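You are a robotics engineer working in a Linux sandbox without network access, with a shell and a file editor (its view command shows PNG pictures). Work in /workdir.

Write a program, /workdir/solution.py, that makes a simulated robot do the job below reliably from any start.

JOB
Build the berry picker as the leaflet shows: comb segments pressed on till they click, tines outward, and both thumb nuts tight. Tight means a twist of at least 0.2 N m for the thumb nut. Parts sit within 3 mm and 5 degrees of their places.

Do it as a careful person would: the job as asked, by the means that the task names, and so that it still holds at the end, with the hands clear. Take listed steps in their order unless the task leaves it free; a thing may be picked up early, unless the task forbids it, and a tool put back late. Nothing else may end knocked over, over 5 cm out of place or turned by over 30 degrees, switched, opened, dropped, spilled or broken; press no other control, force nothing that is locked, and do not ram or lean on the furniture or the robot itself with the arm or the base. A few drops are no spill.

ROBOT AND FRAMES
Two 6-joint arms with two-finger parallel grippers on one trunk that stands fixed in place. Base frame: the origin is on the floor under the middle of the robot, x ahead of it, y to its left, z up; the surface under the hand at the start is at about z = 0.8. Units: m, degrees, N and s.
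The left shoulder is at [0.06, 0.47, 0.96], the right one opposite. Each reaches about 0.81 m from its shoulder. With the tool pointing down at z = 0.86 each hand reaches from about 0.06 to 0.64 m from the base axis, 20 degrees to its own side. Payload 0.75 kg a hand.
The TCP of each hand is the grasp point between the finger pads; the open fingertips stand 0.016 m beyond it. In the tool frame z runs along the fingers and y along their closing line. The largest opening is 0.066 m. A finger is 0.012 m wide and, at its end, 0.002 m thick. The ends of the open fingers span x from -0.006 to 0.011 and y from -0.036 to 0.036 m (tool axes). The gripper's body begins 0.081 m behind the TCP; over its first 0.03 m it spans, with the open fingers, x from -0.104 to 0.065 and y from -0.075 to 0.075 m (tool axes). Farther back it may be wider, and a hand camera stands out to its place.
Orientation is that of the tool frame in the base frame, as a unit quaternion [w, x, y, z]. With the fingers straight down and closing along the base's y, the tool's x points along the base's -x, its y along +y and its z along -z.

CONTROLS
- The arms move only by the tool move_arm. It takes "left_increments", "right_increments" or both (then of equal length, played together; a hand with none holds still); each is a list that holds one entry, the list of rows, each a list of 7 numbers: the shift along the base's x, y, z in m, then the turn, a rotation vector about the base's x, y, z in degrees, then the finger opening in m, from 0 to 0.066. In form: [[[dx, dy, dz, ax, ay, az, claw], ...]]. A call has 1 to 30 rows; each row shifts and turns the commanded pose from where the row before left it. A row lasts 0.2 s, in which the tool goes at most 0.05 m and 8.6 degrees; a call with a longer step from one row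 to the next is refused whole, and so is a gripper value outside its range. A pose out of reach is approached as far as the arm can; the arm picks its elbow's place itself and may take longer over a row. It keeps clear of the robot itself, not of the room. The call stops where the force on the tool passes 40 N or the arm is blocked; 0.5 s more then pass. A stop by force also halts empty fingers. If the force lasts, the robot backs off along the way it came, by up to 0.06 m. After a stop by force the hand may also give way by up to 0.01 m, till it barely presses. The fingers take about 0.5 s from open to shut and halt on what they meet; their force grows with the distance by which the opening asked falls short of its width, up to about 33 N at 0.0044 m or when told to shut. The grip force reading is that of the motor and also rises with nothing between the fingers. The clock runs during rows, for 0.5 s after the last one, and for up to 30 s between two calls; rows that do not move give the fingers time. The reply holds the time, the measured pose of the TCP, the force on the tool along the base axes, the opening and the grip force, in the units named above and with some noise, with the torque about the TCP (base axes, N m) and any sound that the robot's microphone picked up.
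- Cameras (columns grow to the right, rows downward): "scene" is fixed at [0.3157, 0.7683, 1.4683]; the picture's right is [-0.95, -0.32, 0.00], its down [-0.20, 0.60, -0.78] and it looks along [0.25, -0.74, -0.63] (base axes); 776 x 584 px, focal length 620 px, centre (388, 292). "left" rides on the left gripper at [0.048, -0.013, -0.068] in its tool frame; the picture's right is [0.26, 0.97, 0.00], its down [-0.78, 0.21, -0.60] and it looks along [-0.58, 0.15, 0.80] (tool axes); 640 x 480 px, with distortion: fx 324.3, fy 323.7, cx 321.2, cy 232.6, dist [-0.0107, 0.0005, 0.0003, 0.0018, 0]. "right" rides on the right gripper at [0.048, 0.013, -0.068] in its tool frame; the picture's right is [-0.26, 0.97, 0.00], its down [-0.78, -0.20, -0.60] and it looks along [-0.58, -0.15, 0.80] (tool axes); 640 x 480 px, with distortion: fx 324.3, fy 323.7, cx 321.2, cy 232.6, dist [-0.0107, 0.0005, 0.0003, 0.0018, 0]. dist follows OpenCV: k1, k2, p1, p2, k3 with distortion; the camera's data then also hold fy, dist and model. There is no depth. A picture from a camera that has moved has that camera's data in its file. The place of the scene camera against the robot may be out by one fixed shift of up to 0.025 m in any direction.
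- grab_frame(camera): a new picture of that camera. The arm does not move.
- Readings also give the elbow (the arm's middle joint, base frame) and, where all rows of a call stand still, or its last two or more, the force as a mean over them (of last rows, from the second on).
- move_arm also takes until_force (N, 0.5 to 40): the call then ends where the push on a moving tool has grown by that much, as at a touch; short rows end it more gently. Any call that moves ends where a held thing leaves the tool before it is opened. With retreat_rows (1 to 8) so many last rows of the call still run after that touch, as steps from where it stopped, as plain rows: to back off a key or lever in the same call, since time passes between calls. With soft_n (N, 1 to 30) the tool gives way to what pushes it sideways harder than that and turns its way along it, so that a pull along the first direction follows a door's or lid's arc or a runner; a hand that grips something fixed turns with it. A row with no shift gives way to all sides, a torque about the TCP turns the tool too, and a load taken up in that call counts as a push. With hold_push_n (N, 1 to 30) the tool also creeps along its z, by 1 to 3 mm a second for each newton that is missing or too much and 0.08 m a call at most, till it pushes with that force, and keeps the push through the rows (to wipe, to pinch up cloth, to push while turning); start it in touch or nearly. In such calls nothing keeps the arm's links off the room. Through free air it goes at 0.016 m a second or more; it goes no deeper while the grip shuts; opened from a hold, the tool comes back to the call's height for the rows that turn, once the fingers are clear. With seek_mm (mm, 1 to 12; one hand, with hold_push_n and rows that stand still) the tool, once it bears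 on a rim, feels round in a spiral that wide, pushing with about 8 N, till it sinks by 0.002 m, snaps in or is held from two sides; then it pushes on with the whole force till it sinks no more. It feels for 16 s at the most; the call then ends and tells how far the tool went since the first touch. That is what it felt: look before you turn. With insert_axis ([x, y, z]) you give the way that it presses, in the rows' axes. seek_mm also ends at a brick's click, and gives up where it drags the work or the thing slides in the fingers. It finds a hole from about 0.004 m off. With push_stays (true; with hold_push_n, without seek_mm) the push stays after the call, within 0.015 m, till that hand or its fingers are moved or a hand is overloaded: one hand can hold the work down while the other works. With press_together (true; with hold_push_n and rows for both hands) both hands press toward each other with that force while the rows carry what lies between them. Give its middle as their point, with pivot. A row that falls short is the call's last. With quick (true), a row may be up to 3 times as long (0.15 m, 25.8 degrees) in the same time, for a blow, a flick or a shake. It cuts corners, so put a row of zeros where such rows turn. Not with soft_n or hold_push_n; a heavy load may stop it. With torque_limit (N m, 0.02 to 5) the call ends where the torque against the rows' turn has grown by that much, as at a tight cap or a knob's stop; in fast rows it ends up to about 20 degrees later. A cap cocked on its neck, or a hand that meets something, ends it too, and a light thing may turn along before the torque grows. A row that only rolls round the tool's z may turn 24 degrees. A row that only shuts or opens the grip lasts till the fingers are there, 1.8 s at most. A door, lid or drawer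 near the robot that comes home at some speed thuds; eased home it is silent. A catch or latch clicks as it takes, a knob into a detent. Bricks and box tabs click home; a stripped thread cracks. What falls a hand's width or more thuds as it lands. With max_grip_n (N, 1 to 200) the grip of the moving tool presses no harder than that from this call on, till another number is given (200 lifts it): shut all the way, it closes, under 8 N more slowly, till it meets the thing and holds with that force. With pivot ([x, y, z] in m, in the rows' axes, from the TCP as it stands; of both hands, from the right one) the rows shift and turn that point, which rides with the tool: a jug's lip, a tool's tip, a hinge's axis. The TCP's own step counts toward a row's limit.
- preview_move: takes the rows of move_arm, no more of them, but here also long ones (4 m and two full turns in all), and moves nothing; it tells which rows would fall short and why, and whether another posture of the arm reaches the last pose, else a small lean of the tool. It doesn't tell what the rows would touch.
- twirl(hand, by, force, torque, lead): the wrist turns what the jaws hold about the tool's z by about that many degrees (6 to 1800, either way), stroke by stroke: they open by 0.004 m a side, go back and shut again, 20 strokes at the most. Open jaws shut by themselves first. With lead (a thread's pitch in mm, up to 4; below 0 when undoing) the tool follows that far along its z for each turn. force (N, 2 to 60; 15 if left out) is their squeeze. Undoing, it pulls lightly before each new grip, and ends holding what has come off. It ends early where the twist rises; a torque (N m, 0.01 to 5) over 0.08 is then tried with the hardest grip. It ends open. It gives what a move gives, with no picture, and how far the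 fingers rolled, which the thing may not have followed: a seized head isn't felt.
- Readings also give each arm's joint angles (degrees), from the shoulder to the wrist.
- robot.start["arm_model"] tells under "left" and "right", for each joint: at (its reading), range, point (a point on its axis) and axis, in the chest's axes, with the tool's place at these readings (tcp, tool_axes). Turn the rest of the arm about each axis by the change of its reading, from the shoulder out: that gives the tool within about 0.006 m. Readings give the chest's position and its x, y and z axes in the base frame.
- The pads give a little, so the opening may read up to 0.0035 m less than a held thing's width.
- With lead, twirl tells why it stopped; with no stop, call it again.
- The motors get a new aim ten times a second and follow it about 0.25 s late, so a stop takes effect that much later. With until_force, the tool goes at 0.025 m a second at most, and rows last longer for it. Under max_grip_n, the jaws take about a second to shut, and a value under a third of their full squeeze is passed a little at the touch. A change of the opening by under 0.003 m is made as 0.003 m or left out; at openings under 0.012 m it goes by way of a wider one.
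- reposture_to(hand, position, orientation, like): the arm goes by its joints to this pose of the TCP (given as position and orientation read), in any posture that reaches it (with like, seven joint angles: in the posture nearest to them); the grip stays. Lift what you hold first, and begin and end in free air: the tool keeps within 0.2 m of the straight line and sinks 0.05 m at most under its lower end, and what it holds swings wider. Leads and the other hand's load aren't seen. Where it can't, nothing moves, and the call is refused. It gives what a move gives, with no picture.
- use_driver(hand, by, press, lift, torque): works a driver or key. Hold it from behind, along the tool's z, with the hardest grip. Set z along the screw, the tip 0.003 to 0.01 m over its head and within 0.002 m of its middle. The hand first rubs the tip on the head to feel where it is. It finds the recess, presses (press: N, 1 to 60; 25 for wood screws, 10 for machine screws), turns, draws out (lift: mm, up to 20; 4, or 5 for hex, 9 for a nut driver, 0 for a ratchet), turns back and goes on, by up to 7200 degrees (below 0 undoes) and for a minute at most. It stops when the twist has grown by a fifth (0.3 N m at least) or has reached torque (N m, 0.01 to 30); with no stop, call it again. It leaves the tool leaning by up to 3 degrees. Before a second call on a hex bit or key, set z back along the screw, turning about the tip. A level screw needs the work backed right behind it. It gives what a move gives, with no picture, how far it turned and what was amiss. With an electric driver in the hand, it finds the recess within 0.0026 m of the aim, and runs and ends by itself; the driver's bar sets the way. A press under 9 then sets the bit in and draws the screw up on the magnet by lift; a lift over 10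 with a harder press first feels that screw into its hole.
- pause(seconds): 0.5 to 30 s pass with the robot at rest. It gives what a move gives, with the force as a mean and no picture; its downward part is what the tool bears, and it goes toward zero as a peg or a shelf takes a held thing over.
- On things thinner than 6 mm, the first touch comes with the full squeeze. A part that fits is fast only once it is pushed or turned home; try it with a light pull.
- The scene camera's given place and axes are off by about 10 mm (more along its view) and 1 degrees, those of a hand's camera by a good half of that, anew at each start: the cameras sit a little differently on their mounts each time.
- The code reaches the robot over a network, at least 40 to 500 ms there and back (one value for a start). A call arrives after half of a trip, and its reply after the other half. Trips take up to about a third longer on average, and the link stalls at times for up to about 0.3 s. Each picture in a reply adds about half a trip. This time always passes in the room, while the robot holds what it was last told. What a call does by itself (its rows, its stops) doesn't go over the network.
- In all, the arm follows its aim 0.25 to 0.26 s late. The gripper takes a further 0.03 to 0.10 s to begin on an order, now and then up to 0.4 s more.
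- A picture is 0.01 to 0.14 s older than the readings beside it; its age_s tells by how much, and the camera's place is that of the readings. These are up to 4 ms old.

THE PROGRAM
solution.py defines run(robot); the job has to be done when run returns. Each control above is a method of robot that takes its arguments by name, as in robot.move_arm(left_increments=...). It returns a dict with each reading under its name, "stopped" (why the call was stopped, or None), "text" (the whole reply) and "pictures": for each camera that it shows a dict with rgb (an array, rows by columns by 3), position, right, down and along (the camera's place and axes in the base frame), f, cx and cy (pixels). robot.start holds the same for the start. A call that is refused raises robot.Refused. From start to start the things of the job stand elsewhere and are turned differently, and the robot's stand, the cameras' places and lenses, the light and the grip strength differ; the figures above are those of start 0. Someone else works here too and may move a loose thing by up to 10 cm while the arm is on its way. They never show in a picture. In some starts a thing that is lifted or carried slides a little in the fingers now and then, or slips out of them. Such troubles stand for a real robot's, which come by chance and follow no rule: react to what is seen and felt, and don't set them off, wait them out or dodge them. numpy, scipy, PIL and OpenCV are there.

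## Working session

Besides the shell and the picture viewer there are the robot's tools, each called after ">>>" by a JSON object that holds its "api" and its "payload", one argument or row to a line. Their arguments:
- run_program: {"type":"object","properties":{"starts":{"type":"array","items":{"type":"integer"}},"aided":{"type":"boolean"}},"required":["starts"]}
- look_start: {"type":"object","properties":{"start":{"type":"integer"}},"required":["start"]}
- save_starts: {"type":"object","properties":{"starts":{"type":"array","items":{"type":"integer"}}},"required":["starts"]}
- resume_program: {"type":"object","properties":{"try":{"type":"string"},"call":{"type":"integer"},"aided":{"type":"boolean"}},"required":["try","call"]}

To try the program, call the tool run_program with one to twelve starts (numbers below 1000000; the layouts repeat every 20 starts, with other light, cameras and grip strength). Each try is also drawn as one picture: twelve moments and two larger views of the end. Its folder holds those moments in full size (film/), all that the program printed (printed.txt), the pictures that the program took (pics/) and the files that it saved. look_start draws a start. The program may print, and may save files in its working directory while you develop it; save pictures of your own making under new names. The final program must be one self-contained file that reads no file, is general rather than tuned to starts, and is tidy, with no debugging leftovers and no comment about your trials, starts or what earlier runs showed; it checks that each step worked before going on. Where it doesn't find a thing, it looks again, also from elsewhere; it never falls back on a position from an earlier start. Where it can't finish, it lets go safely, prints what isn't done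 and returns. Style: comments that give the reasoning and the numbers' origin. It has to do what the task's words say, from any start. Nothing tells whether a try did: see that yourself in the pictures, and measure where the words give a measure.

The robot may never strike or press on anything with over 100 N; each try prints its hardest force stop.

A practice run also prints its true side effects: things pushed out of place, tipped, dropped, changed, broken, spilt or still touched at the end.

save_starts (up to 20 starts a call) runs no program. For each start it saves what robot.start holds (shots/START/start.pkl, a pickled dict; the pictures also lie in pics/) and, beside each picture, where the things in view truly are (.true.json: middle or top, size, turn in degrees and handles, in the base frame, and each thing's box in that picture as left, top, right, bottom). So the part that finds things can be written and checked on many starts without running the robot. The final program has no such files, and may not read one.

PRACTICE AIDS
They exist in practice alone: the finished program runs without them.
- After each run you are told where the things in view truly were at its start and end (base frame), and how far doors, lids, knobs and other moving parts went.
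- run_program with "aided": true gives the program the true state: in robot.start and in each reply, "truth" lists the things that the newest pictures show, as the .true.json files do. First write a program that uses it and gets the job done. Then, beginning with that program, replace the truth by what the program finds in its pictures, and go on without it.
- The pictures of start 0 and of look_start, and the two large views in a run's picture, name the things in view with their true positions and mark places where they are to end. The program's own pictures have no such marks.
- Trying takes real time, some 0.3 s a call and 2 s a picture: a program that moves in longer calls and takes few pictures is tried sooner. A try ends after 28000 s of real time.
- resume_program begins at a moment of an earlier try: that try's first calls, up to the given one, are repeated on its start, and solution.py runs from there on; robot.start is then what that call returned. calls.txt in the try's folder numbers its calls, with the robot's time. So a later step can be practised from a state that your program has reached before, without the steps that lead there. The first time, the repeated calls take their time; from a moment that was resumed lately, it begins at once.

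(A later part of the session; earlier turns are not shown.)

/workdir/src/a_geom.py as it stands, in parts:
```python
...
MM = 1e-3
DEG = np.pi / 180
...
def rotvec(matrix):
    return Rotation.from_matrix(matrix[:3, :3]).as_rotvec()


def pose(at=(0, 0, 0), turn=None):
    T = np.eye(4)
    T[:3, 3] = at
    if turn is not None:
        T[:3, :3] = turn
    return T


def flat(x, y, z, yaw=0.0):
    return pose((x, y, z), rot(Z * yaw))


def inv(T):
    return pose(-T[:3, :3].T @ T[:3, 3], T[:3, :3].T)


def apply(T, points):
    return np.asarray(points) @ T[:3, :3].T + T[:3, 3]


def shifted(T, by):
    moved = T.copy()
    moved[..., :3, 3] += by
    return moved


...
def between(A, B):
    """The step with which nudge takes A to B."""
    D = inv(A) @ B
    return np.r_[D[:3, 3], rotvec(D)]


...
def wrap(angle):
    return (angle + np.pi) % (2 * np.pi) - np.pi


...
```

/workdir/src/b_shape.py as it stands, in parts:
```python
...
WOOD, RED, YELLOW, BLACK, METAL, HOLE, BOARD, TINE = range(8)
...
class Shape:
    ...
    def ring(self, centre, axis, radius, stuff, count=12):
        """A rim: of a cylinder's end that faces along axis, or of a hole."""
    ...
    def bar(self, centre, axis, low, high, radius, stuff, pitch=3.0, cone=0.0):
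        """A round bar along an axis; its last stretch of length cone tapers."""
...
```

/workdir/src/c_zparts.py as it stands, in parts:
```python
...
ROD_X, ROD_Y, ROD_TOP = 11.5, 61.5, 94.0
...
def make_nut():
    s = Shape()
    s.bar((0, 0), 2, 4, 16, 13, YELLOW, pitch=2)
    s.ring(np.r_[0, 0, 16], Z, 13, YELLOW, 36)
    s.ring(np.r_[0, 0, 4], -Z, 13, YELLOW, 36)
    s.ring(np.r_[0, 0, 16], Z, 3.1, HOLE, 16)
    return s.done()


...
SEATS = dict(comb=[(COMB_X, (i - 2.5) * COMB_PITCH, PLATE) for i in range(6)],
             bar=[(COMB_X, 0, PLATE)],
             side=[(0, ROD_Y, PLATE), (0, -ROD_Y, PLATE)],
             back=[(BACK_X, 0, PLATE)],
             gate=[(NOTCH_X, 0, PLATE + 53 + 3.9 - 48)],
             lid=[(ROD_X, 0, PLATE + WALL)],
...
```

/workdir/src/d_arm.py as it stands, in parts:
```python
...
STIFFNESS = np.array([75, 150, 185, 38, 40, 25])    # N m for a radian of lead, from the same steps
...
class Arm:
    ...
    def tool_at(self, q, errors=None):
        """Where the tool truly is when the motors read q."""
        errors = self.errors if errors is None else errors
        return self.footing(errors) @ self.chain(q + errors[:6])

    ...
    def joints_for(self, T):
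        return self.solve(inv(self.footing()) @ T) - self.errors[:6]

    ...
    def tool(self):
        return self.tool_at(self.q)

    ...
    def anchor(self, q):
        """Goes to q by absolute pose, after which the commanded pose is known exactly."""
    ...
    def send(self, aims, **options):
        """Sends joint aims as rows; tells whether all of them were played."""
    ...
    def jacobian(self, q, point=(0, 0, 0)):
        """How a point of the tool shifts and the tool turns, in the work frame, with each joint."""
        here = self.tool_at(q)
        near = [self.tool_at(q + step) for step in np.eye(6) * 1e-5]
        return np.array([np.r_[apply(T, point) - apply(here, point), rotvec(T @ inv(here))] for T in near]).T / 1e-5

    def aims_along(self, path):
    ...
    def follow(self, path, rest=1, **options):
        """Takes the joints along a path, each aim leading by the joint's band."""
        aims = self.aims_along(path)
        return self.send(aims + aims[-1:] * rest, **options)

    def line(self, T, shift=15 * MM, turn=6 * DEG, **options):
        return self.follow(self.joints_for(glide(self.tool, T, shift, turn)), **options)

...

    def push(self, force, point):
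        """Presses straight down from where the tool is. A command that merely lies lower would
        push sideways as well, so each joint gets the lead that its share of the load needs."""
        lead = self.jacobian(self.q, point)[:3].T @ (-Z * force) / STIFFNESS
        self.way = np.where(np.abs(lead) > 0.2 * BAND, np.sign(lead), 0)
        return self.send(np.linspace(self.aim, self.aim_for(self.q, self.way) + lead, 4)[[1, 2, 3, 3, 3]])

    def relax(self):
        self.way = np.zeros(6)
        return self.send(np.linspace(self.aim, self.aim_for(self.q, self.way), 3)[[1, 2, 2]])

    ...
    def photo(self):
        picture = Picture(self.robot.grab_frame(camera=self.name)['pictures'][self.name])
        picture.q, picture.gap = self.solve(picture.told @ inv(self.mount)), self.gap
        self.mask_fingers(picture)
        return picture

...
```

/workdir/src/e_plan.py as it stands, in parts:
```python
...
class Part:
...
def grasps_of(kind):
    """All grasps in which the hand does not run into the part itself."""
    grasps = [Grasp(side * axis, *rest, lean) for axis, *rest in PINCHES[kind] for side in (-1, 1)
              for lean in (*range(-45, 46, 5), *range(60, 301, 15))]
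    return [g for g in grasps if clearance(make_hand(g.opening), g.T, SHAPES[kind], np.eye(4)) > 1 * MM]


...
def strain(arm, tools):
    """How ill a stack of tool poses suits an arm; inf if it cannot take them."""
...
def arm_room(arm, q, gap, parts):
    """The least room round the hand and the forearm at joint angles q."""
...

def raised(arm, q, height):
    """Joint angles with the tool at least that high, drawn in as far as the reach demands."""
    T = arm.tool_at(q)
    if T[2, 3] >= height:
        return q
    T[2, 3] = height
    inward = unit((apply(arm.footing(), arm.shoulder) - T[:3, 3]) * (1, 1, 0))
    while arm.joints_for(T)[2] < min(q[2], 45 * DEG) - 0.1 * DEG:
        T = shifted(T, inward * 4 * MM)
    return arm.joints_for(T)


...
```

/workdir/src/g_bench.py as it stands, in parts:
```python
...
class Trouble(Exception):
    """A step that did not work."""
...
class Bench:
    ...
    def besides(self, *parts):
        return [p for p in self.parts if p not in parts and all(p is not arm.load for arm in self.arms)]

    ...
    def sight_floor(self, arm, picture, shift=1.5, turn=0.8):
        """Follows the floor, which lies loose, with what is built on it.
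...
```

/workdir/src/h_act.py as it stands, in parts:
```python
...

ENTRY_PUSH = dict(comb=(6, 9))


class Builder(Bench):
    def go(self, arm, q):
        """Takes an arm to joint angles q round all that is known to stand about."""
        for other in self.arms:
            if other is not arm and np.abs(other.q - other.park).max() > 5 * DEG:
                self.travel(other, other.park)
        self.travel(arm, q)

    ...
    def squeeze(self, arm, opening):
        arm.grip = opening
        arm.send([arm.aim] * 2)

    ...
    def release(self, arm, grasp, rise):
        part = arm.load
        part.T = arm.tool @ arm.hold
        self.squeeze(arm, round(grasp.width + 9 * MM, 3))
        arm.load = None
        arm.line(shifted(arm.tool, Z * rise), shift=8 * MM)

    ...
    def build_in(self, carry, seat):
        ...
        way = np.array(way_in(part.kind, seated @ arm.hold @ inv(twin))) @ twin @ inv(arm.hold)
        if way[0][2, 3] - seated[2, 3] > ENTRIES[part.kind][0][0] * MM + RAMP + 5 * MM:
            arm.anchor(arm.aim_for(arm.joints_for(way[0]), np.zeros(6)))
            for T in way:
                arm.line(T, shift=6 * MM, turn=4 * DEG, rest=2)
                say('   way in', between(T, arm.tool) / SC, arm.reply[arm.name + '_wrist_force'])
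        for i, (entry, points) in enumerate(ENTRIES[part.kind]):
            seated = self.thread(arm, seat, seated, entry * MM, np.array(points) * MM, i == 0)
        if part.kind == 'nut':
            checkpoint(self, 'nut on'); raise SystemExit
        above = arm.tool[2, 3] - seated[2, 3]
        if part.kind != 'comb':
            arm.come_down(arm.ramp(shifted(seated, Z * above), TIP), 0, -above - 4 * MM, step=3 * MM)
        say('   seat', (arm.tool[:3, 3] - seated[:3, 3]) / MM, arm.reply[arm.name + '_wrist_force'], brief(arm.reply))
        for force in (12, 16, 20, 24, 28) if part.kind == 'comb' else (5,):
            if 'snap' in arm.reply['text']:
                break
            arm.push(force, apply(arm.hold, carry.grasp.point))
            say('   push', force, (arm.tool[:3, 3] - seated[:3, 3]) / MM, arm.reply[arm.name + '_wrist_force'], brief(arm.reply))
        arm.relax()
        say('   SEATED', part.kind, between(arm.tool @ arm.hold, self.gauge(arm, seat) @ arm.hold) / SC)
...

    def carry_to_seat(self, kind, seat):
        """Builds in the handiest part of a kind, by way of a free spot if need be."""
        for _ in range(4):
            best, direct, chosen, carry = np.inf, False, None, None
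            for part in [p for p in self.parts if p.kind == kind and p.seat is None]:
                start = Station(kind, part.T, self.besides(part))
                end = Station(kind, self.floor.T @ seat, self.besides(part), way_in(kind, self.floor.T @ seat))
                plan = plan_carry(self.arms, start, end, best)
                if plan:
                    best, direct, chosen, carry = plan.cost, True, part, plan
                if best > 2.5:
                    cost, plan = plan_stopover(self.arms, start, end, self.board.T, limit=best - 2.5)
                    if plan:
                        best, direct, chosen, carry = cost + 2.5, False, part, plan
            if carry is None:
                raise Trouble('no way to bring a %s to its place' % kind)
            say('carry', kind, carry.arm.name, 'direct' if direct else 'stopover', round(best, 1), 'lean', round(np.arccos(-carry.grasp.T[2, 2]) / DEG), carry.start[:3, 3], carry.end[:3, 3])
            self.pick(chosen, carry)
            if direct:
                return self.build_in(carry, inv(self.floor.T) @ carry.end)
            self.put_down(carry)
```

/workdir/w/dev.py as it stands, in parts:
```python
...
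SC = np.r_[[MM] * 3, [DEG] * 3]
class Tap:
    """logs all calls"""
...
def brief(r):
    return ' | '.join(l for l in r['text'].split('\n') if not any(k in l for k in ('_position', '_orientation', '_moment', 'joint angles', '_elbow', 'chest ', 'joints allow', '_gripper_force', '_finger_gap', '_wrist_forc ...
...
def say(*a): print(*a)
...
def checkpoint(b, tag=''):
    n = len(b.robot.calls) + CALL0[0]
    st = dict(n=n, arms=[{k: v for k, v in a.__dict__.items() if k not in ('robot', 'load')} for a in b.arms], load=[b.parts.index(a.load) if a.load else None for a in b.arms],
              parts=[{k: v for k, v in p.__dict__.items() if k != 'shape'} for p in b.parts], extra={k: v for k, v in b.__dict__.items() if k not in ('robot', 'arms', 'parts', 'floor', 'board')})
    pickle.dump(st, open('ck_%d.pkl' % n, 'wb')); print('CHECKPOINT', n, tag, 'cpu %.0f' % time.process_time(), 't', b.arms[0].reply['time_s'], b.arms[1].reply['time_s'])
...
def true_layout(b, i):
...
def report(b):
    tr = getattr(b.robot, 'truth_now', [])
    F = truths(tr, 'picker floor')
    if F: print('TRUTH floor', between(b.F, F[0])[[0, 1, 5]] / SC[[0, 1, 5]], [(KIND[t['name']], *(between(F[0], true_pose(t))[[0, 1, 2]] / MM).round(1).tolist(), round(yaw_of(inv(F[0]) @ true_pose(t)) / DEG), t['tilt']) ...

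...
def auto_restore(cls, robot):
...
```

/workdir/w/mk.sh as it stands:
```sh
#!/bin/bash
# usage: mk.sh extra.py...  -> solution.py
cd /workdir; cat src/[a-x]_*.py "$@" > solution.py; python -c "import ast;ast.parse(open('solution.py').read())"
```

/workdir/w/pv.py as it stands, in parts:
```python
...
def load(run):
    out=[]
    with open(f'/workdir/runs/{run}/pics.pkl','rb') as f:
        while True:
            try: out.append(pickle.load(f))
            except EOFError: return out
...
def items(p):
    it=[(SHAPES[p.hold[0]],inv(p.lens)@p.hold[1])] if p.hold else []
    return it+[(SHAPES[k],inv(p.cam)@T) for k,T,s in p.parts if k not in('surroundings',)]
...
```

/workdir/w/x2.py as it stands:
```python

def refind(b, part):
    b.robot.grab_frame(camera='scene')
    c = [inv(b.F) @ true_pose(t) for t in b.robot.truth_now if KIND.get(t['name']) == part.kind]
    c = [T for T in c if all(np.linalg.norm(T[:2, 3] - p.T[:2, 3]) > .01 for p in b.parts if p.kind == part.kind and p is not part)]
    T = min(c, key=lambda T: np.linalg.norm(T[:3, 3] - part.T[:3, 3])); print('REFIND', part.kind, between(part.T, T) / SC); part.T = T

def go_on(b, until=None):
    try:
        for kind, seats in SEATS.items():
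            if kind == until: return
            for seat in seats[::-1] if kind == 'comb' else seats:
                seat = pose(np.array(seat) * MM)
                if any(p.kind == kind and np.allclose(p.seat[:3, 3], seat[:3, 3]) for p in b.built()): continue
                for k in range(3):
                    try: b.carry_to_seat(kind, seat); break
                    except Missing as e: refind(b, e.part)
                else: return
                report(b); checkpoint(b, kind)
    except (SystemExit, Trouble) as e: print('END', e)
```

```bash
cd /workdir && cat w/eng.py; ls runs | tail -30; tail -60 runs/019_start6/log.txt | cut -c1-220
```

```text
import glob,os,pickle
for f in sorted(glob.glob('/workdir/src/[a-x]_*.py')): exec(compile(open(f).read(),f,'exec'))
np.set_printoptions(precision=2,suppress=True,linewidth=200)
def draw(pic,items,scale=2,crop=None,img=None):
    im=cv2.resize(pic.rgb[:,:,::-1].astype(np.uint8),None,fx=scale,fy=scale,interpolation=cv2.INTER_CUBIC)
    allp=[]
    for k,(sh,T) in enumerate(items):
        keep,pts,px,n,rim=visible_edges(pic,sh,T,[x for j,x in enumerate(items) if j!=k])
        allp.append(px)
        for p,nn,r in zip(px,n,rim):
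            q=(p+0.5)*scale-0.5;t=nn[::-1]*(1,-1)*2
            cv2.line(im,tuple(((q-t)*16).astype(int)),tuple(((q+t)*16).astype(int)),(255,255,0) if r else (255,0,255),1,cv2.LINE_AA,4)
    if crop is not None:
        allp=np.vstack(allp[:1]); c=(allp.min(0)+allp.max(0))/2*scale if len(allp) else np.array([320,240])*scale
        x=int(np.clip(c[0]-crop[0]/2,0,im.shape[1]-crop[0]));y=int(np.clip(c[1]-crop[1]/2,0,im.shape[0]-crop[1]))
        im=im[y:y+crop[1],x:x+crop[0]]
    return im
def mont(a,n=3,name='/workdir/w/a.png'):
    a=list(a)
    while len(a)%n: a.append(a[0]*0)
    cv2.imwrite(name,np.vstack([np.hstack(a[i:i+n]) for i in range(0,len(a),n)]))
002_start0
003_start0
004_start7
005_start10
005_start2
006_start2
007_start2
008_start2
009_start2
009_start7
010_start2
010_start7
011_start2
011_start7
012_start7
013_start7
014_start2
014_start6
015_start6
016_start2
017_start6
018_start6
019_start6
020_start6
   SEATED lid [-0.19  0.75  0.13 -0.11  1.09 -0.08]
  [pic 7 call 402]
   fit floor 0.64 n647 [-0.2 -0.9 -0.2 -0.1 -0.1 -0.1]
TRUTH floor [-1.  2.  0.] [('bar', -54.0, -1.0, 10.0, 1, 1), ('side', -1.0, 61.0, 10.0, 2, 0), ('side', 0.0, -62.0, 10.0, 0, 0), ('back', 59.0, 0.0, 10.0, -179, 0), ('gate', -30.0, -3.0, 19.0, 0, 1), ('lid', 11.0, -1.0, 
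CHECKPOINT 402 lid cpu 4 t 650.1 744.6
carry nut left direct 0.5 lean 10 [-0.1  -0.13  0.  ] [0.01 0.06 0.08]
  [pic 8 call 406]
   fit nut 0.34 n70 [-1.2 -0.6 -1.3 -0.   0.1 -5. ]
  [pic 9 call 408]
   fit nut 0.37 n74 [-1.3 -1.2 -2.2 -0.   0.1 -1.3]
   hover [-1.67  1.04  2.58 -0.06 -0.5  -0.15]
   at part [ 1.8  -0.61 -3.2   0.37  0.14 -0.14]
   gap 0.0247 0.026000000000000002
  [pic 10 call 414]
   fit held nut 0.48 n50 [-0.2 -0.2 -0.3 -0.2 -0.   0. ]
   fit      slid? 0.59 n52 [-0.3 -0.4 -1.5 -1.9 -0.   0. ]
  [pic 11 call 416]
   fit held nut 0.54 n50 [-0.2 -0.2 -0.3 -0.2 -0.   0. ]
   fit      slid? 0.66 n52 [-0.3 -0.2 -1.7 -1.6 -0.   0. ]
   fit floor 0.46 n445 [ 0.  -0.7 -0.8 -0.   0.  -0.1]
   hover [-1.56 -0.6  -0.26] [ 0.23  0.13 -0.07]
  [pic 12 call 419]
   fit held nut 0.54 n50 [-0.2 -0.2 -0.3 -0.2 -0.   0. ]
   fit      slid? 0.63 n51 [-0.3 -0.3 -1.5 -1.6 -0.   0. ]
   fit floor 0.42 n419 [-0.4 -0.2 -0.  -0.1 -0.2 -0.2]
   fit floor 0.43 n417 [-0.4 -0.2 -0.1  0.  -0.1 -0. ]
   miss [[-1.4, -0.6, -0.9]]
   hover [1.64 0.74 1.26] [-0.02 -0.39 -0.14]
  [pic 13 call 423]
   fit held nut 0.52 n50 [-0.1 -0.3 -0.4 -0.2 -0.   0. ]
   fit      slid? 0.63 n51 [-0.3 -0.3 -1.6 -1.7 -0.   0. ]
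   fit floor 0.46 n421 [-0.1  0.1 -0.3  0.  -0.1  0.1]
   miss [[1.5, 0.8, 1.3]]
   hover [-0.55 -0.13 -2.66] [0.06 0.16 0.22]
  [pic 14 call 427]
   fit held nut 0.55 n50 [-0.2 -0.2 -0.4 -0.2 -0.   0. ]
   fit      slid? 0.69 n51 [-0.3 -0.3 -1.6 -1.7 -0.   0. ]
   fit floor 0.46 n416 [-0.1  0.1 -0.3  0.  -0.   0.1]
   miss [[-0.6, -0.2, -2.7]]
   ENTRY nut 0 loops 3 next 3 sunk [[0.5, 1.2, 2.4]] [-0.6, -0.2, 6.2] time_s: 797.6
   ENTRY nut 0 loops 3 next None sunk [[0.4, 1.4, 2.7]] [-1.5, 0.3, 7.8] time_s: 799.3
   hover [ 0.39 -0.82  1.03] [-0.02 -0.27 -0.02]
  [pic 15 call 433]
   fit held nut 0.53 n50 [-0.2 -0.3 -0.4 -0.1 -0.   0. ]
   fit      slid? 0.61 n51 [-0.3 -0.2 -1.4 -1.  -0.   0. ]
   fit floor 0.43 n424 [-0.2 -0.  -0.2  0.  -0.1 -0.1]
   fit floor 0.43 n423 [-0.3 -0.  -0.2  0.  -0.1 -0.1]
   miss [[0.5, -0.8, 0.9]]
   ENTRY nut 1 loops 1 next 3 sunk [[0.4, 0.9, 2.8]] [4.1, -3.4, 9.0] time_s: 808.6
   ENTRY nut 1 loops 1 next None sunk [[0.3, 1.1, 2.9]] [4.3, -3.6, 9.6] time_s: 810.4
   hover [0.31 0.08 0.93] [ 0.06 -0.12  0.05]
  [pic 16 call 439]
   fit held nut 0.51 n50 [-0.2 -0.3 -0.3  0.  -0.   0. ]
   fit      slid? 0.59 n50 [-0.3  0.3 -1.7  0.9 -0.   0. ]
   fit floor 0.43 n425 [-0.2 -0.2 -0.1  0.  -0.1 -0.1]
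   fit floor 0.43 n425 [-0.2 -0.2 -0.1  0.  -0.1 -0.1]
   miss [[0.3, 0.4, 0.9]]
   ENTRY nut 2 loops 1 next 3 sunk [[-0.8, -0.7, 6.0]] [0.9, -0.6, 3.8] time_s: 819.8
CHECKPOINT 440 nut on cpu 8 t 819.8 755.5
END 
```

```bash
cd /workdir && cat runs/020_start6/log.txt | cut -c1-330 | head -50; cat shots/6/pics/000_scene.true.json | head -c 2500
```

```text
restored /workdir/runs/019_start6/ck_440.pkl
start [ 10.5  66.4 111.2] [0.9, -0.6, 3.8] [0.1, 0.09, 0.06] 0.0246 time_s: 819.8 [([0.435, 0.117, 0.913], 170.0, 3, {})] [([0.424, 0.056], -90.0)]
[ 40.01  28.15  76.08   8.33  68.15 129.95]
[10.26 62.39 87.91]
push [  9.4  67.7 106.7] [8.9, -7.0, 8.5] [0.08, 0.08, -0.07] 0.0244 time_s: 822.0 [([0.434, 0.118, 0.909], 169.0, 0, {})] [([0.424, 0.057], -89.0)]
relax [  9.3  67.7 106.8] [5.5, -4.3, 1.2] [0.07, -0.12, 0.0] 0.0244 time_s: 823.8 [([0.434, 0.118, 0.909], 169.0, 0, {})] [([0.424, 0.057], -89.0)]
-120 0
turned [ 13.3  61.8 106.3] [-11.9, 10.7, -0.5] [-0.27, 0.05, 0.14] 0.0244 time_s: 828.6 [([0.434, 0.119, 0.909], 49.0, 0, {})] [([0.424, 0.057], -89.0)]
regrip [  9.4  69.1 106.4] [4.9, -3.6, 0.2] [-0.03, -0.21, -0.06] 0.0244 time_s: 837.2 [([0.434, 0.119, 0.909], 49.0, 0, {})] [([0.424, 0.058], -89.0)]
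turned 0 [ 12.5  62.1 106.2] [-12.5, 12.8, -0.8] [-0.22, -0.04, 0.16] 0.0244 time_s: 842.0 [([0.432, 0.12, 0.908], -71.0, 0, {})] [([0.423, 0.058], -88.0)]
regrip [  9.   68.7 107.8] [7.5, -4.5, 0.4] [0.0, -0.06, -0.08] 0.0244 time_s: 850.6 [([0.434, 0.12, 0.908], -72.0, 0, {})] [([0.424, 0.058], -88.0)]
turned 1 [ 12.   63.3 107.5] [-12.7, 11.7, 0.0] [-0.17, 0.07, 0.17] 0.0244 time_s: 855.4 [([0.433, 0.121, 0.908], 168.0, 0, {})] [([0.423, 0.059], -88.0)]
regrip [  8.9  68.1 108.5] [10.2, -7.1, -0.3] [0.02, 0.13, -0.16] 0.0244 time_s: 863.9 [([0.433, 0.121, 0.908], 168.0, 0, {})] [([0.424, 0.059], -88.0)]
turned 2 [ 11.6  64.  108.3] [-14.0, 12.2, 0.4] [0.01, 0.02, 0.19] 0.0244 time_s: 868.7 [([0.433, 0.121, 0.908], 48.0, 0, {})] [([0.424, 0.059], -88.0)]
regrip [  8.8  68.4 109.7] [8.2, -4.7, 0.4] [-0.05, 0.12, -0.1] 0.0244 time_s: 876.3 [([0.434, 0.121, 0.908], 48.0, 0, {})] [([0.424, 0.059], -88.0)]
turned 3 [ 10.7  64.5 109.1] [-15.8, 14.5, 0.4] [-0.04, 0.02, 0.16] 0.0244 time_s: 881.1 [([0.433, 0.121, 0.907], -72.0, 0, {})] [([0.423, 0.06], -88.0)]
regrip [  9.5  68.8 109.8] [8.2, -4.9, -0.6] [-0.06, 0.05, -0.19] 0.0244 time_s: 888.8 [([0.434, 0.121, 0.907], -72.0, 0, {})] [([0.424, 0.06], -88.0)]
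turned 4 [ 11.9  64.7 109.4] [-9.6, 8.4, 0.2] [0.13, -0.01, 0.16] 0.0244 time_s: 893.7 [([0.434, 0.121, 0.907], 167.0, 0, {})] [([0.424, 0.06], -88.0)]
regrip [  9.7  68.8 112.1] [6.6, -5.1, 0.3] [-0.04, -0.1, -0.08] 0.0244 time_s: 901.4 [([0.434, 0.121, 0.907], 167.0, 0, {})] [([0.424, 0.06], -89.0)]
turned 5 [ 11.5  64.8 111.7] [-15.4, 15.4, 0.5] [-0.03, -0.08, 0.18] 0.0244 time_s: 906.2 [([0.433, 0.122, 0.907], 47.0, 0, {})] [([0.424, 0.06], -88.0)]
regrip [  9.7  69.5 116.4] [10.9, -8.9, -1.3] [-0.03, 0.02, -0.07] 0.0 time_s: 914.1 [([0.433, 0.122, 0.907], 47.0, 0, {})] [([0.424, 0.06], -88.0)]
turned 6 [ 11.7  64.5 114.6] [-14.0, 13.9, -0.6] [-0.06, 0.01, 0.16] 0.0 time_s: 918.9 [([0.433, 0.122, 0.907], 47.0, 0, {})] [([0.424, 0.06], -88.0)]
regrip [  9.5  67.1 118.2] [9.4, -7.5, 0.2] [0.0, -0.17, -0.04] 0.0 time_s: 926.8 [([0.435, 0.122, 0.907], 42.0, 0, {})] [([0.425, 0.06], -89.0)]
turned 7 [ 11.   62.9 116. ] [-8.9, 8.8, -1.1] [0.08, 0.06, 0.12] 0.0 time_s: 931.6 [([0.435, 0.122, 0.907], 42.0, 0, {})] [([0.425, 0.06], -89.0)]
regrip [ 10.1  68.1 120.4] [12.6, -8.0, 0.2] [0.01, 0.15, -0.12] 0.0 time_s: 939.4 [([0.435, 0.122, 0.907], 42.0, 0, {})] [([0.425, 0.06], -89.0)]
turned 8 [ 11.1  62.4 117.8] [-14.3, 13.4, -2.5] [-0.12, -0.02, 0.15] 0.0 time_s: 944.2 [([0.435, 0.122, 0.907], 42.0, 0, {})] [([0.425, 0.06], -89.0)]
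regrip [  8.9  68.4 122.3] [11.0, -7.8, -0.8] [-0.07, 0.02, -0.14] 0.0 time_s: 952.0 [([0.435, 0.122, 0.907], 42.0, 0, {})] [([0.425, 0.06], -89.0)]
turned 9 [ 10.9  61.6 119.4] [-13.9, 13.3, -2.8] [-0.14, -0.1, 0.16] 0.0 time_s: 956.8 [([0.435, 0.122, 0.907], 42.0, 0, {})] [([0.425, 0.06], -89.0)]
regrip [  9.4  67.3 123.5] [13.0, -9.6, 0.6] [0.03, 0.11, -0.14] 0.0 time_s: 964.6 [([0.435, 0.122, 0.907], 42.0, 0, {})] [([0.425, 0.06], -89.0)]
turned 10 [ 11.   61.2 121.7] [-14.6, 12.3, -3.2] [-0.11, 0.0, 0.14] 0.0 time_s: 969.4 [([0.435, 0.122, 0.907], 42.0, 0, {})] [([0.425, 0.06], -89.0)]
regrip [  8.3  66.8 126.7] [7.7, -6.6, -1.4] [-0.02, -0.13, -0.08] 0.0 time_s: 977.2 [([0.435, 0.122, 0.907], 42.0, 0, {})] [([0.425, 0.06], -89.0)]
turned 11 [ 11.   60.6 123.4] [-14.6, 13.7, -3.9] [-0.13, -0.05, 0.15] 0.0 time_s: 982.1 [([0.435, 0.122, 0.907], 42.0, 0, {})] [([0.425, 0.06], -89.0)]
regrip [  8.6  66.  128.6] [10.9, -8.2, 0.3] [-0.01, 0.08, -0.08] 0.0 time_s: 989.9 [([0.435, 0.122, 0.907], 42.0, 0, {})] [([0.425, 0.06], -89.0)]
turned 12 [ 12.8  59.6 125.9] [0.0, 0.4, 1.9] [0.03, 0.12, 0.11] 0.0 time_s: 994.7 [([0.435, 0.122, 0.907], 42.0, 0, {})] [([0.425, 0.06], -89.0)]
regrip [  9.5  66.2 131.7] [8.7, -7.3, -0.7] [-0.08, -0.01, -0.13] 0.0 time_s: 1002.5 [([0.435, 0.122, 0.907], 42.0, 0, {})] [([0.425, 0.06], -89.0)]
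turned 13 [  9.7  60.3 128.8] [-14.0, 14.3, -4.1] [-0.11, -0.06, 0.13] 0.0 time_s: 1007.3 [([0.435, 0.122, 0.907], 42.0, 0, {})] [([0.425, 0.06], -89.0)]
{"time_s": 0.0, "things": [{"name": "clamp bar", "centre": [0.435, -0.215, 0.829], "size": [0.136, 0.02, 0.028], "yaw": -90.0, "tilt": 0, "foot_top_z": [0.815, 0.843], "box": [454, 241, 496, 278]}, {"name": "picker side", "centre": [0.505, 0.335, 0.852], "size": [0.013, 0.13, 0.062], "yaw": -90.0, "tilt": 0, "foot_top_z": [0.821, 0.883], "box": [259, 328, 309, 377]}, {"name": "picker side", "centre": [0.505, 0.275, 0.852], "size": [0.013, 0.13, 0.062], "yaw": -90.0, "tilt": 0, "foot_top_z": [0.821, 0.883], "box": [281, 314, 330, 362]}, {"name": "picker back", "centre": [0.555, -0.195, 0.852], "size": [0.108, 0.012, 0.062], "yaw": -90.0, "tilt": 0, "foot_top_z": [0.821, 0.883], "box": [415, 215, 448, 256]}, {"name": "berry gate", "centre": [0.505, -0.195, 0.847], "size": [0.134, 0.008, 0.052], "yaw": -90.0, "tilt": 0, "foot_top_z": [0.821, 0.873], "box": [429, 225, 466, 263]}, {"name": "handle plate", "centre": [0.317, -0.272, 0.84], "size": [0.136, 0.107, 0.051], "yaw": -179.0, "tilt": 0, "foot_top_z": [0.815, 0.866], "box": [492, 246, 566, 296]}, {"name": "comb segment", "centre": [0.345, 0.407, 0.824], "size": [0.017, 0.099, 0.018], "yaw": -90.0, "tilt": 0, "foot_top_z": [0.815, 0.833], "box": [293, 406, 335, 442]}, {"name": "comb segment", "centre": [0.345, 0.359, 0.824], "size": [0.017, 0.099, 0.018], "yaw": -90.0, "tilt": 0, "foot_top_z": [0.815, 0.833], "box": [311, 392, 352, 428]}, {"name": "comb segment", "centre": [0.345, 0.311, 0.824], "size": [0.017, 0.099, 0.018], "yaw": -90.0, "tilt": 0, "foot_top_z": [0.815, 0.833], "box": [329, 379, 370, 414]}, {"name": "comb segment", "centre": [0.342, 0.264, 0.824], "size":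 [0.017, 0.099, 0.018], "yaw": -104.0, "tilt": 0, "foot_top_z": [0.815, 0.833], "box": [350, 366, 383, 404]}, {"name": "comb segment", "centre": [0.359, 0.178, 0.824], "size": [0.017, 0.099, 0.018], "yaw": -139.0, "tilt": 0, "foot_top_z": [0.815, 0.833], "box": [385, 340, 392, 379]}, {"name": "comb segment", "centre": [0.268, 0.065, 0.824], "size": [0.017, 0.099, 0.018], "yaw": 29.0, "tilt": 0, "foot_top_z": [0.815, 0.833], "box": [449, 338, 464, 372]}, {"name": "thumb nut", "centre": [0.322, -0.076, 0.823], "size": [0.026, 0.026, 0.016], "yaw": 169.0, "tilt": 0, "foot_top_z": [0.815, 0.831], "box": [472, 303, 484, 314]}, {"name": "thumb nut", "centre": [0.462, -0.097, 0.823], "size": [0.026, 0.026, 0.016], "yaw": 142.0, "tilt": 0, "foot_top_z": [0.815, 0.831], "box": [432, 273, 441, 283]}, {"name": "picker floor", "centre": [0.425, 0.05
```

```bash
cd /workdir && python - <<'E'
import re
p='src/c_zparts.py';s=open(p).read()
s=s.replace("""    s.bar((0, 0), 2, 4, 16, 13, YELLOW, pitch=2)
    s.ring(np.r_[0, 0, 16], Z, 13, YELLOW, 36)
    s.ring(np.r_[0, 0, 4], -Z, 13, YELLOW, 36)
    s.ring(np.r_[0, 0, 16], Z, 3.1, HOLE, 16)
""","""    s.bar((0, 0), 2, 4, 15, 13, YELLOW, pitch=2)
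    s.ring(np.r_[0, 0, 16], Z, 12.55, YELLOW, 36)
    s.ring(np.r_[0, 0, 4], -Z, 13, YELLOW, 36)
    s.ring(np.r_[0, 0, 16], Z, 3.05, HOLE, 16)
""")
open(p,'w').write(s)
p='src/e_plan.py';s=open(p).read()
s=s.replace('''def raised(arm, q, height):''','''NUT_OPENING = 0.042


def plan_strokes(arms, T, parts):
    """How to turn a nut at T: an arm, a grasp, and the angles about the rod of one clockwise stroke.

    An upright tool seldom reaches that far, so the hand leans and swings round the rod."""
    angles, best, plan = -np.arange(48) * 15 * DEG, np.inf, None
    for arm, grasp in itertools.product(arms, [g for g in grasps_of('nut') if g.T[0, 1] > 0]):
        tools = np.array([T @ flat(0, 0, 0, angle) @ grasp.T for angle in angles])
        costs, q = strain(arm, tools), arm.joints_for(tools)
        for i in np.flatnonzero(costs[:24] < best):
            costs[[i, i + 24]] += np.interp(arm_room(arm, q[i], NUT_OPENING, parts) / MM, (1.9, 2, 7), (1e3, 3, 0))
        for first, count in itertools.product(range(24), range(3, 13)):
            span = slice(first, first + count + 1)
            cost = costs[span].max() + 24 / count
            if cost < min(best, 1e3) and np.abs(np.diff(q[span], axis=0)).max() < 40 * DEG:
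                best, plan = cost, (arm, grasp, angles[span])
    return plan


def raised(arm, q, height):''')
open(p,'w').write(s)
E
cat > w/t30.py <<'E'
from eng import *
import time,json
exec(open('/workdir/w/dev.py').read())
class R: pass
for i in (0,1,2,5,6,7,12,14,15):
    r=R(); r.start=pickle.load(open(f'/workdir/shots/{i}/start.pkl','rb'))
    b=Builder(r);F=true_layout(b,i)
    for a in b.arms: a.base=inv(F)
    b.parts=[p for p in b.parts if p.kind not in SEATS]
    for k,ss in SEATS.items():
        for s in ss:
            p=Part(k,pose(np.array(s)*MM));p.seat=p.T;b.parts.append(p)
    for n in b.parts[-2:]:
        t=time.time();pl=plan_strokes(b.arms,shifted(n.T,Z*2.5*MM),b.besides(n))
        if pl:
            a,g,an=pl;q=np.array([a.joints_for(n.T@flat(0,0,0,x)@g.T) for x in an])
            print(i,n.T[1,3],a.name,g.lean,(an[0]-an[-1])/DEG,'elbow',q[:,2].min()/DEG,'roll',q[[0,-1],5]/DEG,'room',min(arm_room(a,x,NUT_OPENING,[p for p in b.besides(n)]) for x in q)/MM,round(time.time()-t,1))
        else: print(i,'none')
E
cd w && python t30.py
```

```text
0 0.0615 left -15 119.99999999999996 elbow 42.392146814293774 roll [ 64.07 -67.11] room 3.9103498167528983 0.4
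0 -0.0615 right -20 119.99999999999999 elbow 43.729110972836416 roll [-68.92  67.34] room 3.937318778029025 0.4
1 0.0615 right -20 90.0 elbow 43.416512088991794 roll [-51.63  52.93] room 3.4227807746088805 0.4
1 -0.0615 right 0 180.0 elbow 58.81662556131462 roll [-158.56   21.18] room 3.999999999999837 0.5
2 0.0615 left -20 135.0 elbow 39.82117875107569 roll [ 73.33 -77.1 ] room 3.9373187780290078 0.5
2 -0.0615 right 0 180.0 elbow 61.393572555299045 roll [-165.93   13.9 ] room 3.999999999999851 0.5
5 0.0615 right -25 60.00000000000001 elbow 36.353456891595776 roll [-39.63  34.27] room 2.1226534443629723 0.2
5 -0.0615 right -5 165.0 elbow 37.438510576024186 roll [-87.99  79.78] room 3.7440576240480965 0.4
6 0.0615 left 0 179.99999999999997 elbow 64.25909953562177 roll [163.08 -16.71] room 3.999999999999851 0.5
6 -0.0615 right -20 105.0 elbow 46.32140118261677 roll [-62.34  59.29] room 3.937318778029133 0.5
7 0.0615 left 0 179.99999999999997 elbow 47.13145881185821 roll [166.9  -12.95] room 3.9999999999997606 0.5
7 -0.0615 right 0 180.0 elbow 42.582170027026 roll [-162.24   17.56] room 3.9999999999998264 0.5
12 0.0615 left -25 90.0 elbow 42.63835757478897 roll [ 56.57 -53.24] room 3.8685715297514798 0.3
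12 -0.0615 right 0 180.0 elbow 41.85259515527349 roll [-154.41   25.3 ] room 3.9999999999998543 0.5
14 0.0615 right -10 135.00000000000003 elbow 40.3460769352251 roll [-66.37  75.51] room 3.8612042376804725 0.5
14 -0.0615 right 0 180.0 elbow 70.10296153157547 roll [-57.99 121.37] room 3.9999999999998472 0.5
15 0.0615 left 0 179.99999999999997 elbow 45.92765189650789 roll [159.54 -20.23] room 3.9999999999998406 0.4
15 -0.0615 right -25 90.0 elbow 36.59789935540749 roll [-51.76  56.09] room 3.981150855314211 0.3
```

```bash
cd /workdir && python - <<'E'
p='src/d_arm.py';s=open(p).read()
s=s.replace('''    def push(self, force, point):
        """Presses straight down from where the tool is. A command that merely lies lower would
        push sideways as well, so each joint gets the lead that its share of the load needs."""
        lead = self.jacobian(self.q, point)[:3].T @ (-Z * force) / STIFFNESS
''','''    def lead_for(self, q, force, point):
        """What the aims need to press straight down. A command that merely lay lower would push
        sideways as well, so each joint gets the lead for its share of the load."""
        return self.jacobian(q, point)[:3].T @ (-Z * force) / STIFFNESS

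    def push(self, force, point):
        """Presses down from where the tool is."""
        lead = self.lead_for(self.q, force, point)
''')
open(p,'w').write(s)
p='src/h_act.py';s=open(p).read()
s=s.replace('''        if part.kind == 'nut':
            checkpoint(self, 'nut on'); raise SystemExit
        above = arm.tool[2, 3] - seated[2, 3]
        if part.kind != 'comb':
''','''        above = arm.tool[2, 3] - seated[2, 3]
        if part.kind not in ('comb', 'nut'):
''')
s=s.replace('''    def carry_to_seat(self''','''    def tighten(self, nut):
        """Runs a nut down its rod, stroke by stroke, till the twist has twice stopped the hand."""
        seat = pose(np.r_[nut.seat[:2, 3], SEATS['nut'][0][2] * MM])
        plan = plan_strokes(self.arms, self.floor.T @ shifted(seat, Z * NUT_LIFT), self.besides(nut))
        if plan is None:
            raise Trouble('no hand can turn the nut')
        arm, grasp, angles = plan
        say('strokes', arm.name, grasp.lean, angles[[0, -1]] / DEG)
        angles = np.linspace(angles[0], angles[-1], int((angles[0] - angles[-1]) / (7 * DEG)) + 2)
        point = apply(inv(grasp.T), grasp.point)
        floor, turned, stops = self.floor.T, 0.0, 0

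        def path(floor, angles, rise=0.0):
            height = NUT_LIFT + (nut.seat[2, 3] - seat[2, 3]) / 2 + rise
            return arm.joints_for(np.array([floor @ seat @ flat(0, 0, height, a) @ grasp.T for a in angles]))

        arm.grip = NUT_OPENING
        self.go(arm, path(floor, angles[:1], 35 * MM)[0])
        arm.line(arm.tool_at(path(floor, angles[:1], 4 * MM)[0]), shift=8 * MM, rest=0)
        while stops < 2:
            if turned > 12 * 2 * np.pi:
                raise Trouble('the nut does not get tight')
            arm.anchor(arm.aims_along(path(floor, angles[:1]))[0])
            floor = self.sight_floor(arm, arm.photo())
            if floor is None:
                raise Trouble('the floor is not where it was')
            before, qs = floor, path(floor, angles)
            say('   at nut', between(arm.tool_at(qs[0]), arm.tool) / SC)
            arm.grip = 0.0
            arm.follow(qs[:1])
            if not -4 * MM < arm.gap - grasp.width < 2 * MM:
                raise Trouble('the fingers missed the nut')
            leads = [arm.lead_for(q, NUT_PUSH, point) for q in qs]
            arm.send([arm.aim + leads[0]] * 2)
            start = arm.tool
            aims = [aim + lead for aim, lead in zip(arm.aims_along(qs[1:]), leads[1:])]
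            free = arm.send(aims + aims[-1:], torque_limit=NUT_TORQUE)
            stroke = -rotvec(arm.tool @ inv(start))[2] % (2 * np.pi)
            stroke = wrap(stroke - np.pi / 2) + np.pi / 2
            turned, stops = turned + stroke, 0 if free else stops + 1
            say('   STROKE %.0f total %.2f' % (stroke / DEG, turned / 2 / np.pi), arm.reply[arm.name + '_wrist_force'], arm.reply[arm.name + '_moment'], between(arm.tool_at(qs[-1]), arm.tool)[:3] / MM, brief(arm.reply))
            nut.seat = shifted(seat, Z * max(NUT_TRAVEL - turned / (2 * np.pi) * NUT_PITCH, 0))
            arm.relax()
            self.squeeze(arm, NUT_OPENING)
            if stops < 2:
                arm.follow(path(floor, angles[angles > angles[0] - stroke - 1 * DEG][::-1], 2 * MM), rest=0)
            nut_report(self, arm)
        arm.line(shifted(arm.tool, Z * 40 * MM), shift=8 * MM)

    def carry_to_seat(self''')
s=s.replace('''ENTRY_PUSH = dict(comb=(6, 9))
''','''ENTRY_PUSH = dict(comb=(6, 9))
NUT_TRAVEL, NUT_PITCH, NUT_LIFT = 6 * MM, 1 * MM, 2.5 * MM
NUT_PUSH, NUT_TORQUE = 10, 0.35
''')
open(p,'w').write(s)
E
cat >> w/dev.py <<'E'

def nut_report(b, arm):
    tr = getattr(b.robot, 'truth_now', [])
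    print('      truth', [(t['centre'], t['yaw'], t['tilt']) for t in tr if t['name'] == 'thumb nut' and t['centre'][2] > .85], [(t['centre'][:2], t['yaw']) for t in tr if t['name'] == 'picker floor'])
E
cat > w/r6.py <<'E'

@quiet
def run(robot):
    robot = Tap(robot); b = auto_restore(Builder, robot); arm = b.arms[0]; nut = arm.load
    arm.push(5, apply(arm.hold, (0, 0, 0))); arm.relax()
    b.release(arm, grasps_of('nut')[0], 40 * MM)
    nut.seat = pose((ROD_X * MM, ROD_Y * MM, .086)); nut.T = b.floor.T @ nut.seat
    checkpoint(b, 'released')
    b.tighten(nut); checkpoint(b, 'tight'); robot.grab_frame(camera='scene'); report(b)
E
w/mk.sh w/dev.py w/x2.py w/r6.py
```

```text
(no output)
```

>>> {"api": "resume_program", "payload": {
  "try": "019_start6",
  "call": 440,
  "aided": true
}}

```text
start 6: the program ran to its end; ended at 1108 s after 113 calls; force stops 0; side effects: none; picture: runs/021_start6/film.png
truly, at the start (base frame, m): clamp bar middle [0.435, -0.215, 0.829], turned -90.0 degrees; picker side middle [0.505, 0.335, 0.852], turned -90.0 degrees; picker side middle [0.505, 0.275, 0.852], turned -90.0 degrees; picker back middle [0.555, -0.195, 0.852], turned -90.0 degrees; berry gate middle [0.505, -0.195, 0.847], turned -90.0 degrees; handle plate middle [0.317, -0.272, 0.84], turned -179.0 degrees; comb segment middle [0.345, 0.407, 0.824], turned -90.0 degrees; comb segment middle [0.345, 0.359, 0.824], turned -90.0 degrees; comb segment middle [0.345, 0.311, 0.824], turned -90.0 degrees; comb segment middle [0.342, 0.264, 0.824], turned -104.0 degrees; comb segment middle [0.359, 0.178, 0.824], turned -139.0 degrees; comb segment middle [0.268, 0.065, 0.824], turned 29.0 degrees; thumb nut middle [0.322, -0.076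, 0.823], turned 169.0 degrees; thumb nut middle [0.462, -0.097, 0.823], turned 142.0 degrees; picker floor middle [0.425, 0.055, 0.862], turned -90.0 degrees; picker work board middle [0.445, 0.055, 0.807], turned -90.0 degrees
truly, at the end (base frame, m): clamp bar middle [0.356, 0.07, 0.839], turned -77.0 degrees; picker side middle [0.396, 0.142, 0.856], turned -76.0 degrees; picker side middle [0.423, 0.022, 0.856], turned -77.0 degrees; berry gate middle [0.38, 0.073, 0.86], turned -77.0 degrees; handle plate middle [0.42, 0.084, 0.912], turned -77.0 degrees; comb segment middle [0.329, 0.018, 0.834], turned -77.0 degrees; comb segment middle [0.309, 0.106, 0.834], turned -77.0 degrees; comb segment middle [0.313, 0.088, 0.834], turned -77.0 degrees; comb segment middle [0.317, 0.07, 0.834], turned -77.0 degrees; comb segment middle [0.325, 0.035, 0.834], turned -77.0 degrees; comb segment middle [0.321, 0.053, 0.834], turned -77.0 degrees; thumb nut middle [0.407, 0.145, 0.903], turned 112.0 degrees; thumb nut middle [0.462, -0.097, 0.823], turned 142.0 degrees; picker floor middle [0.409, 0.082, 0.862], turned -77.0 degrees; picker work board middle [0.445, 0.055, 0.807], turned -90.0 degrees; side wall block middle [0.515, 0.306, 0.824], turned 1.0 degrees
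  File "solution.py", line 1432, in tighten
    raise Trouble('the fingers missed the nut')
<run_path>.Trouble: the fingers missed the nut
```

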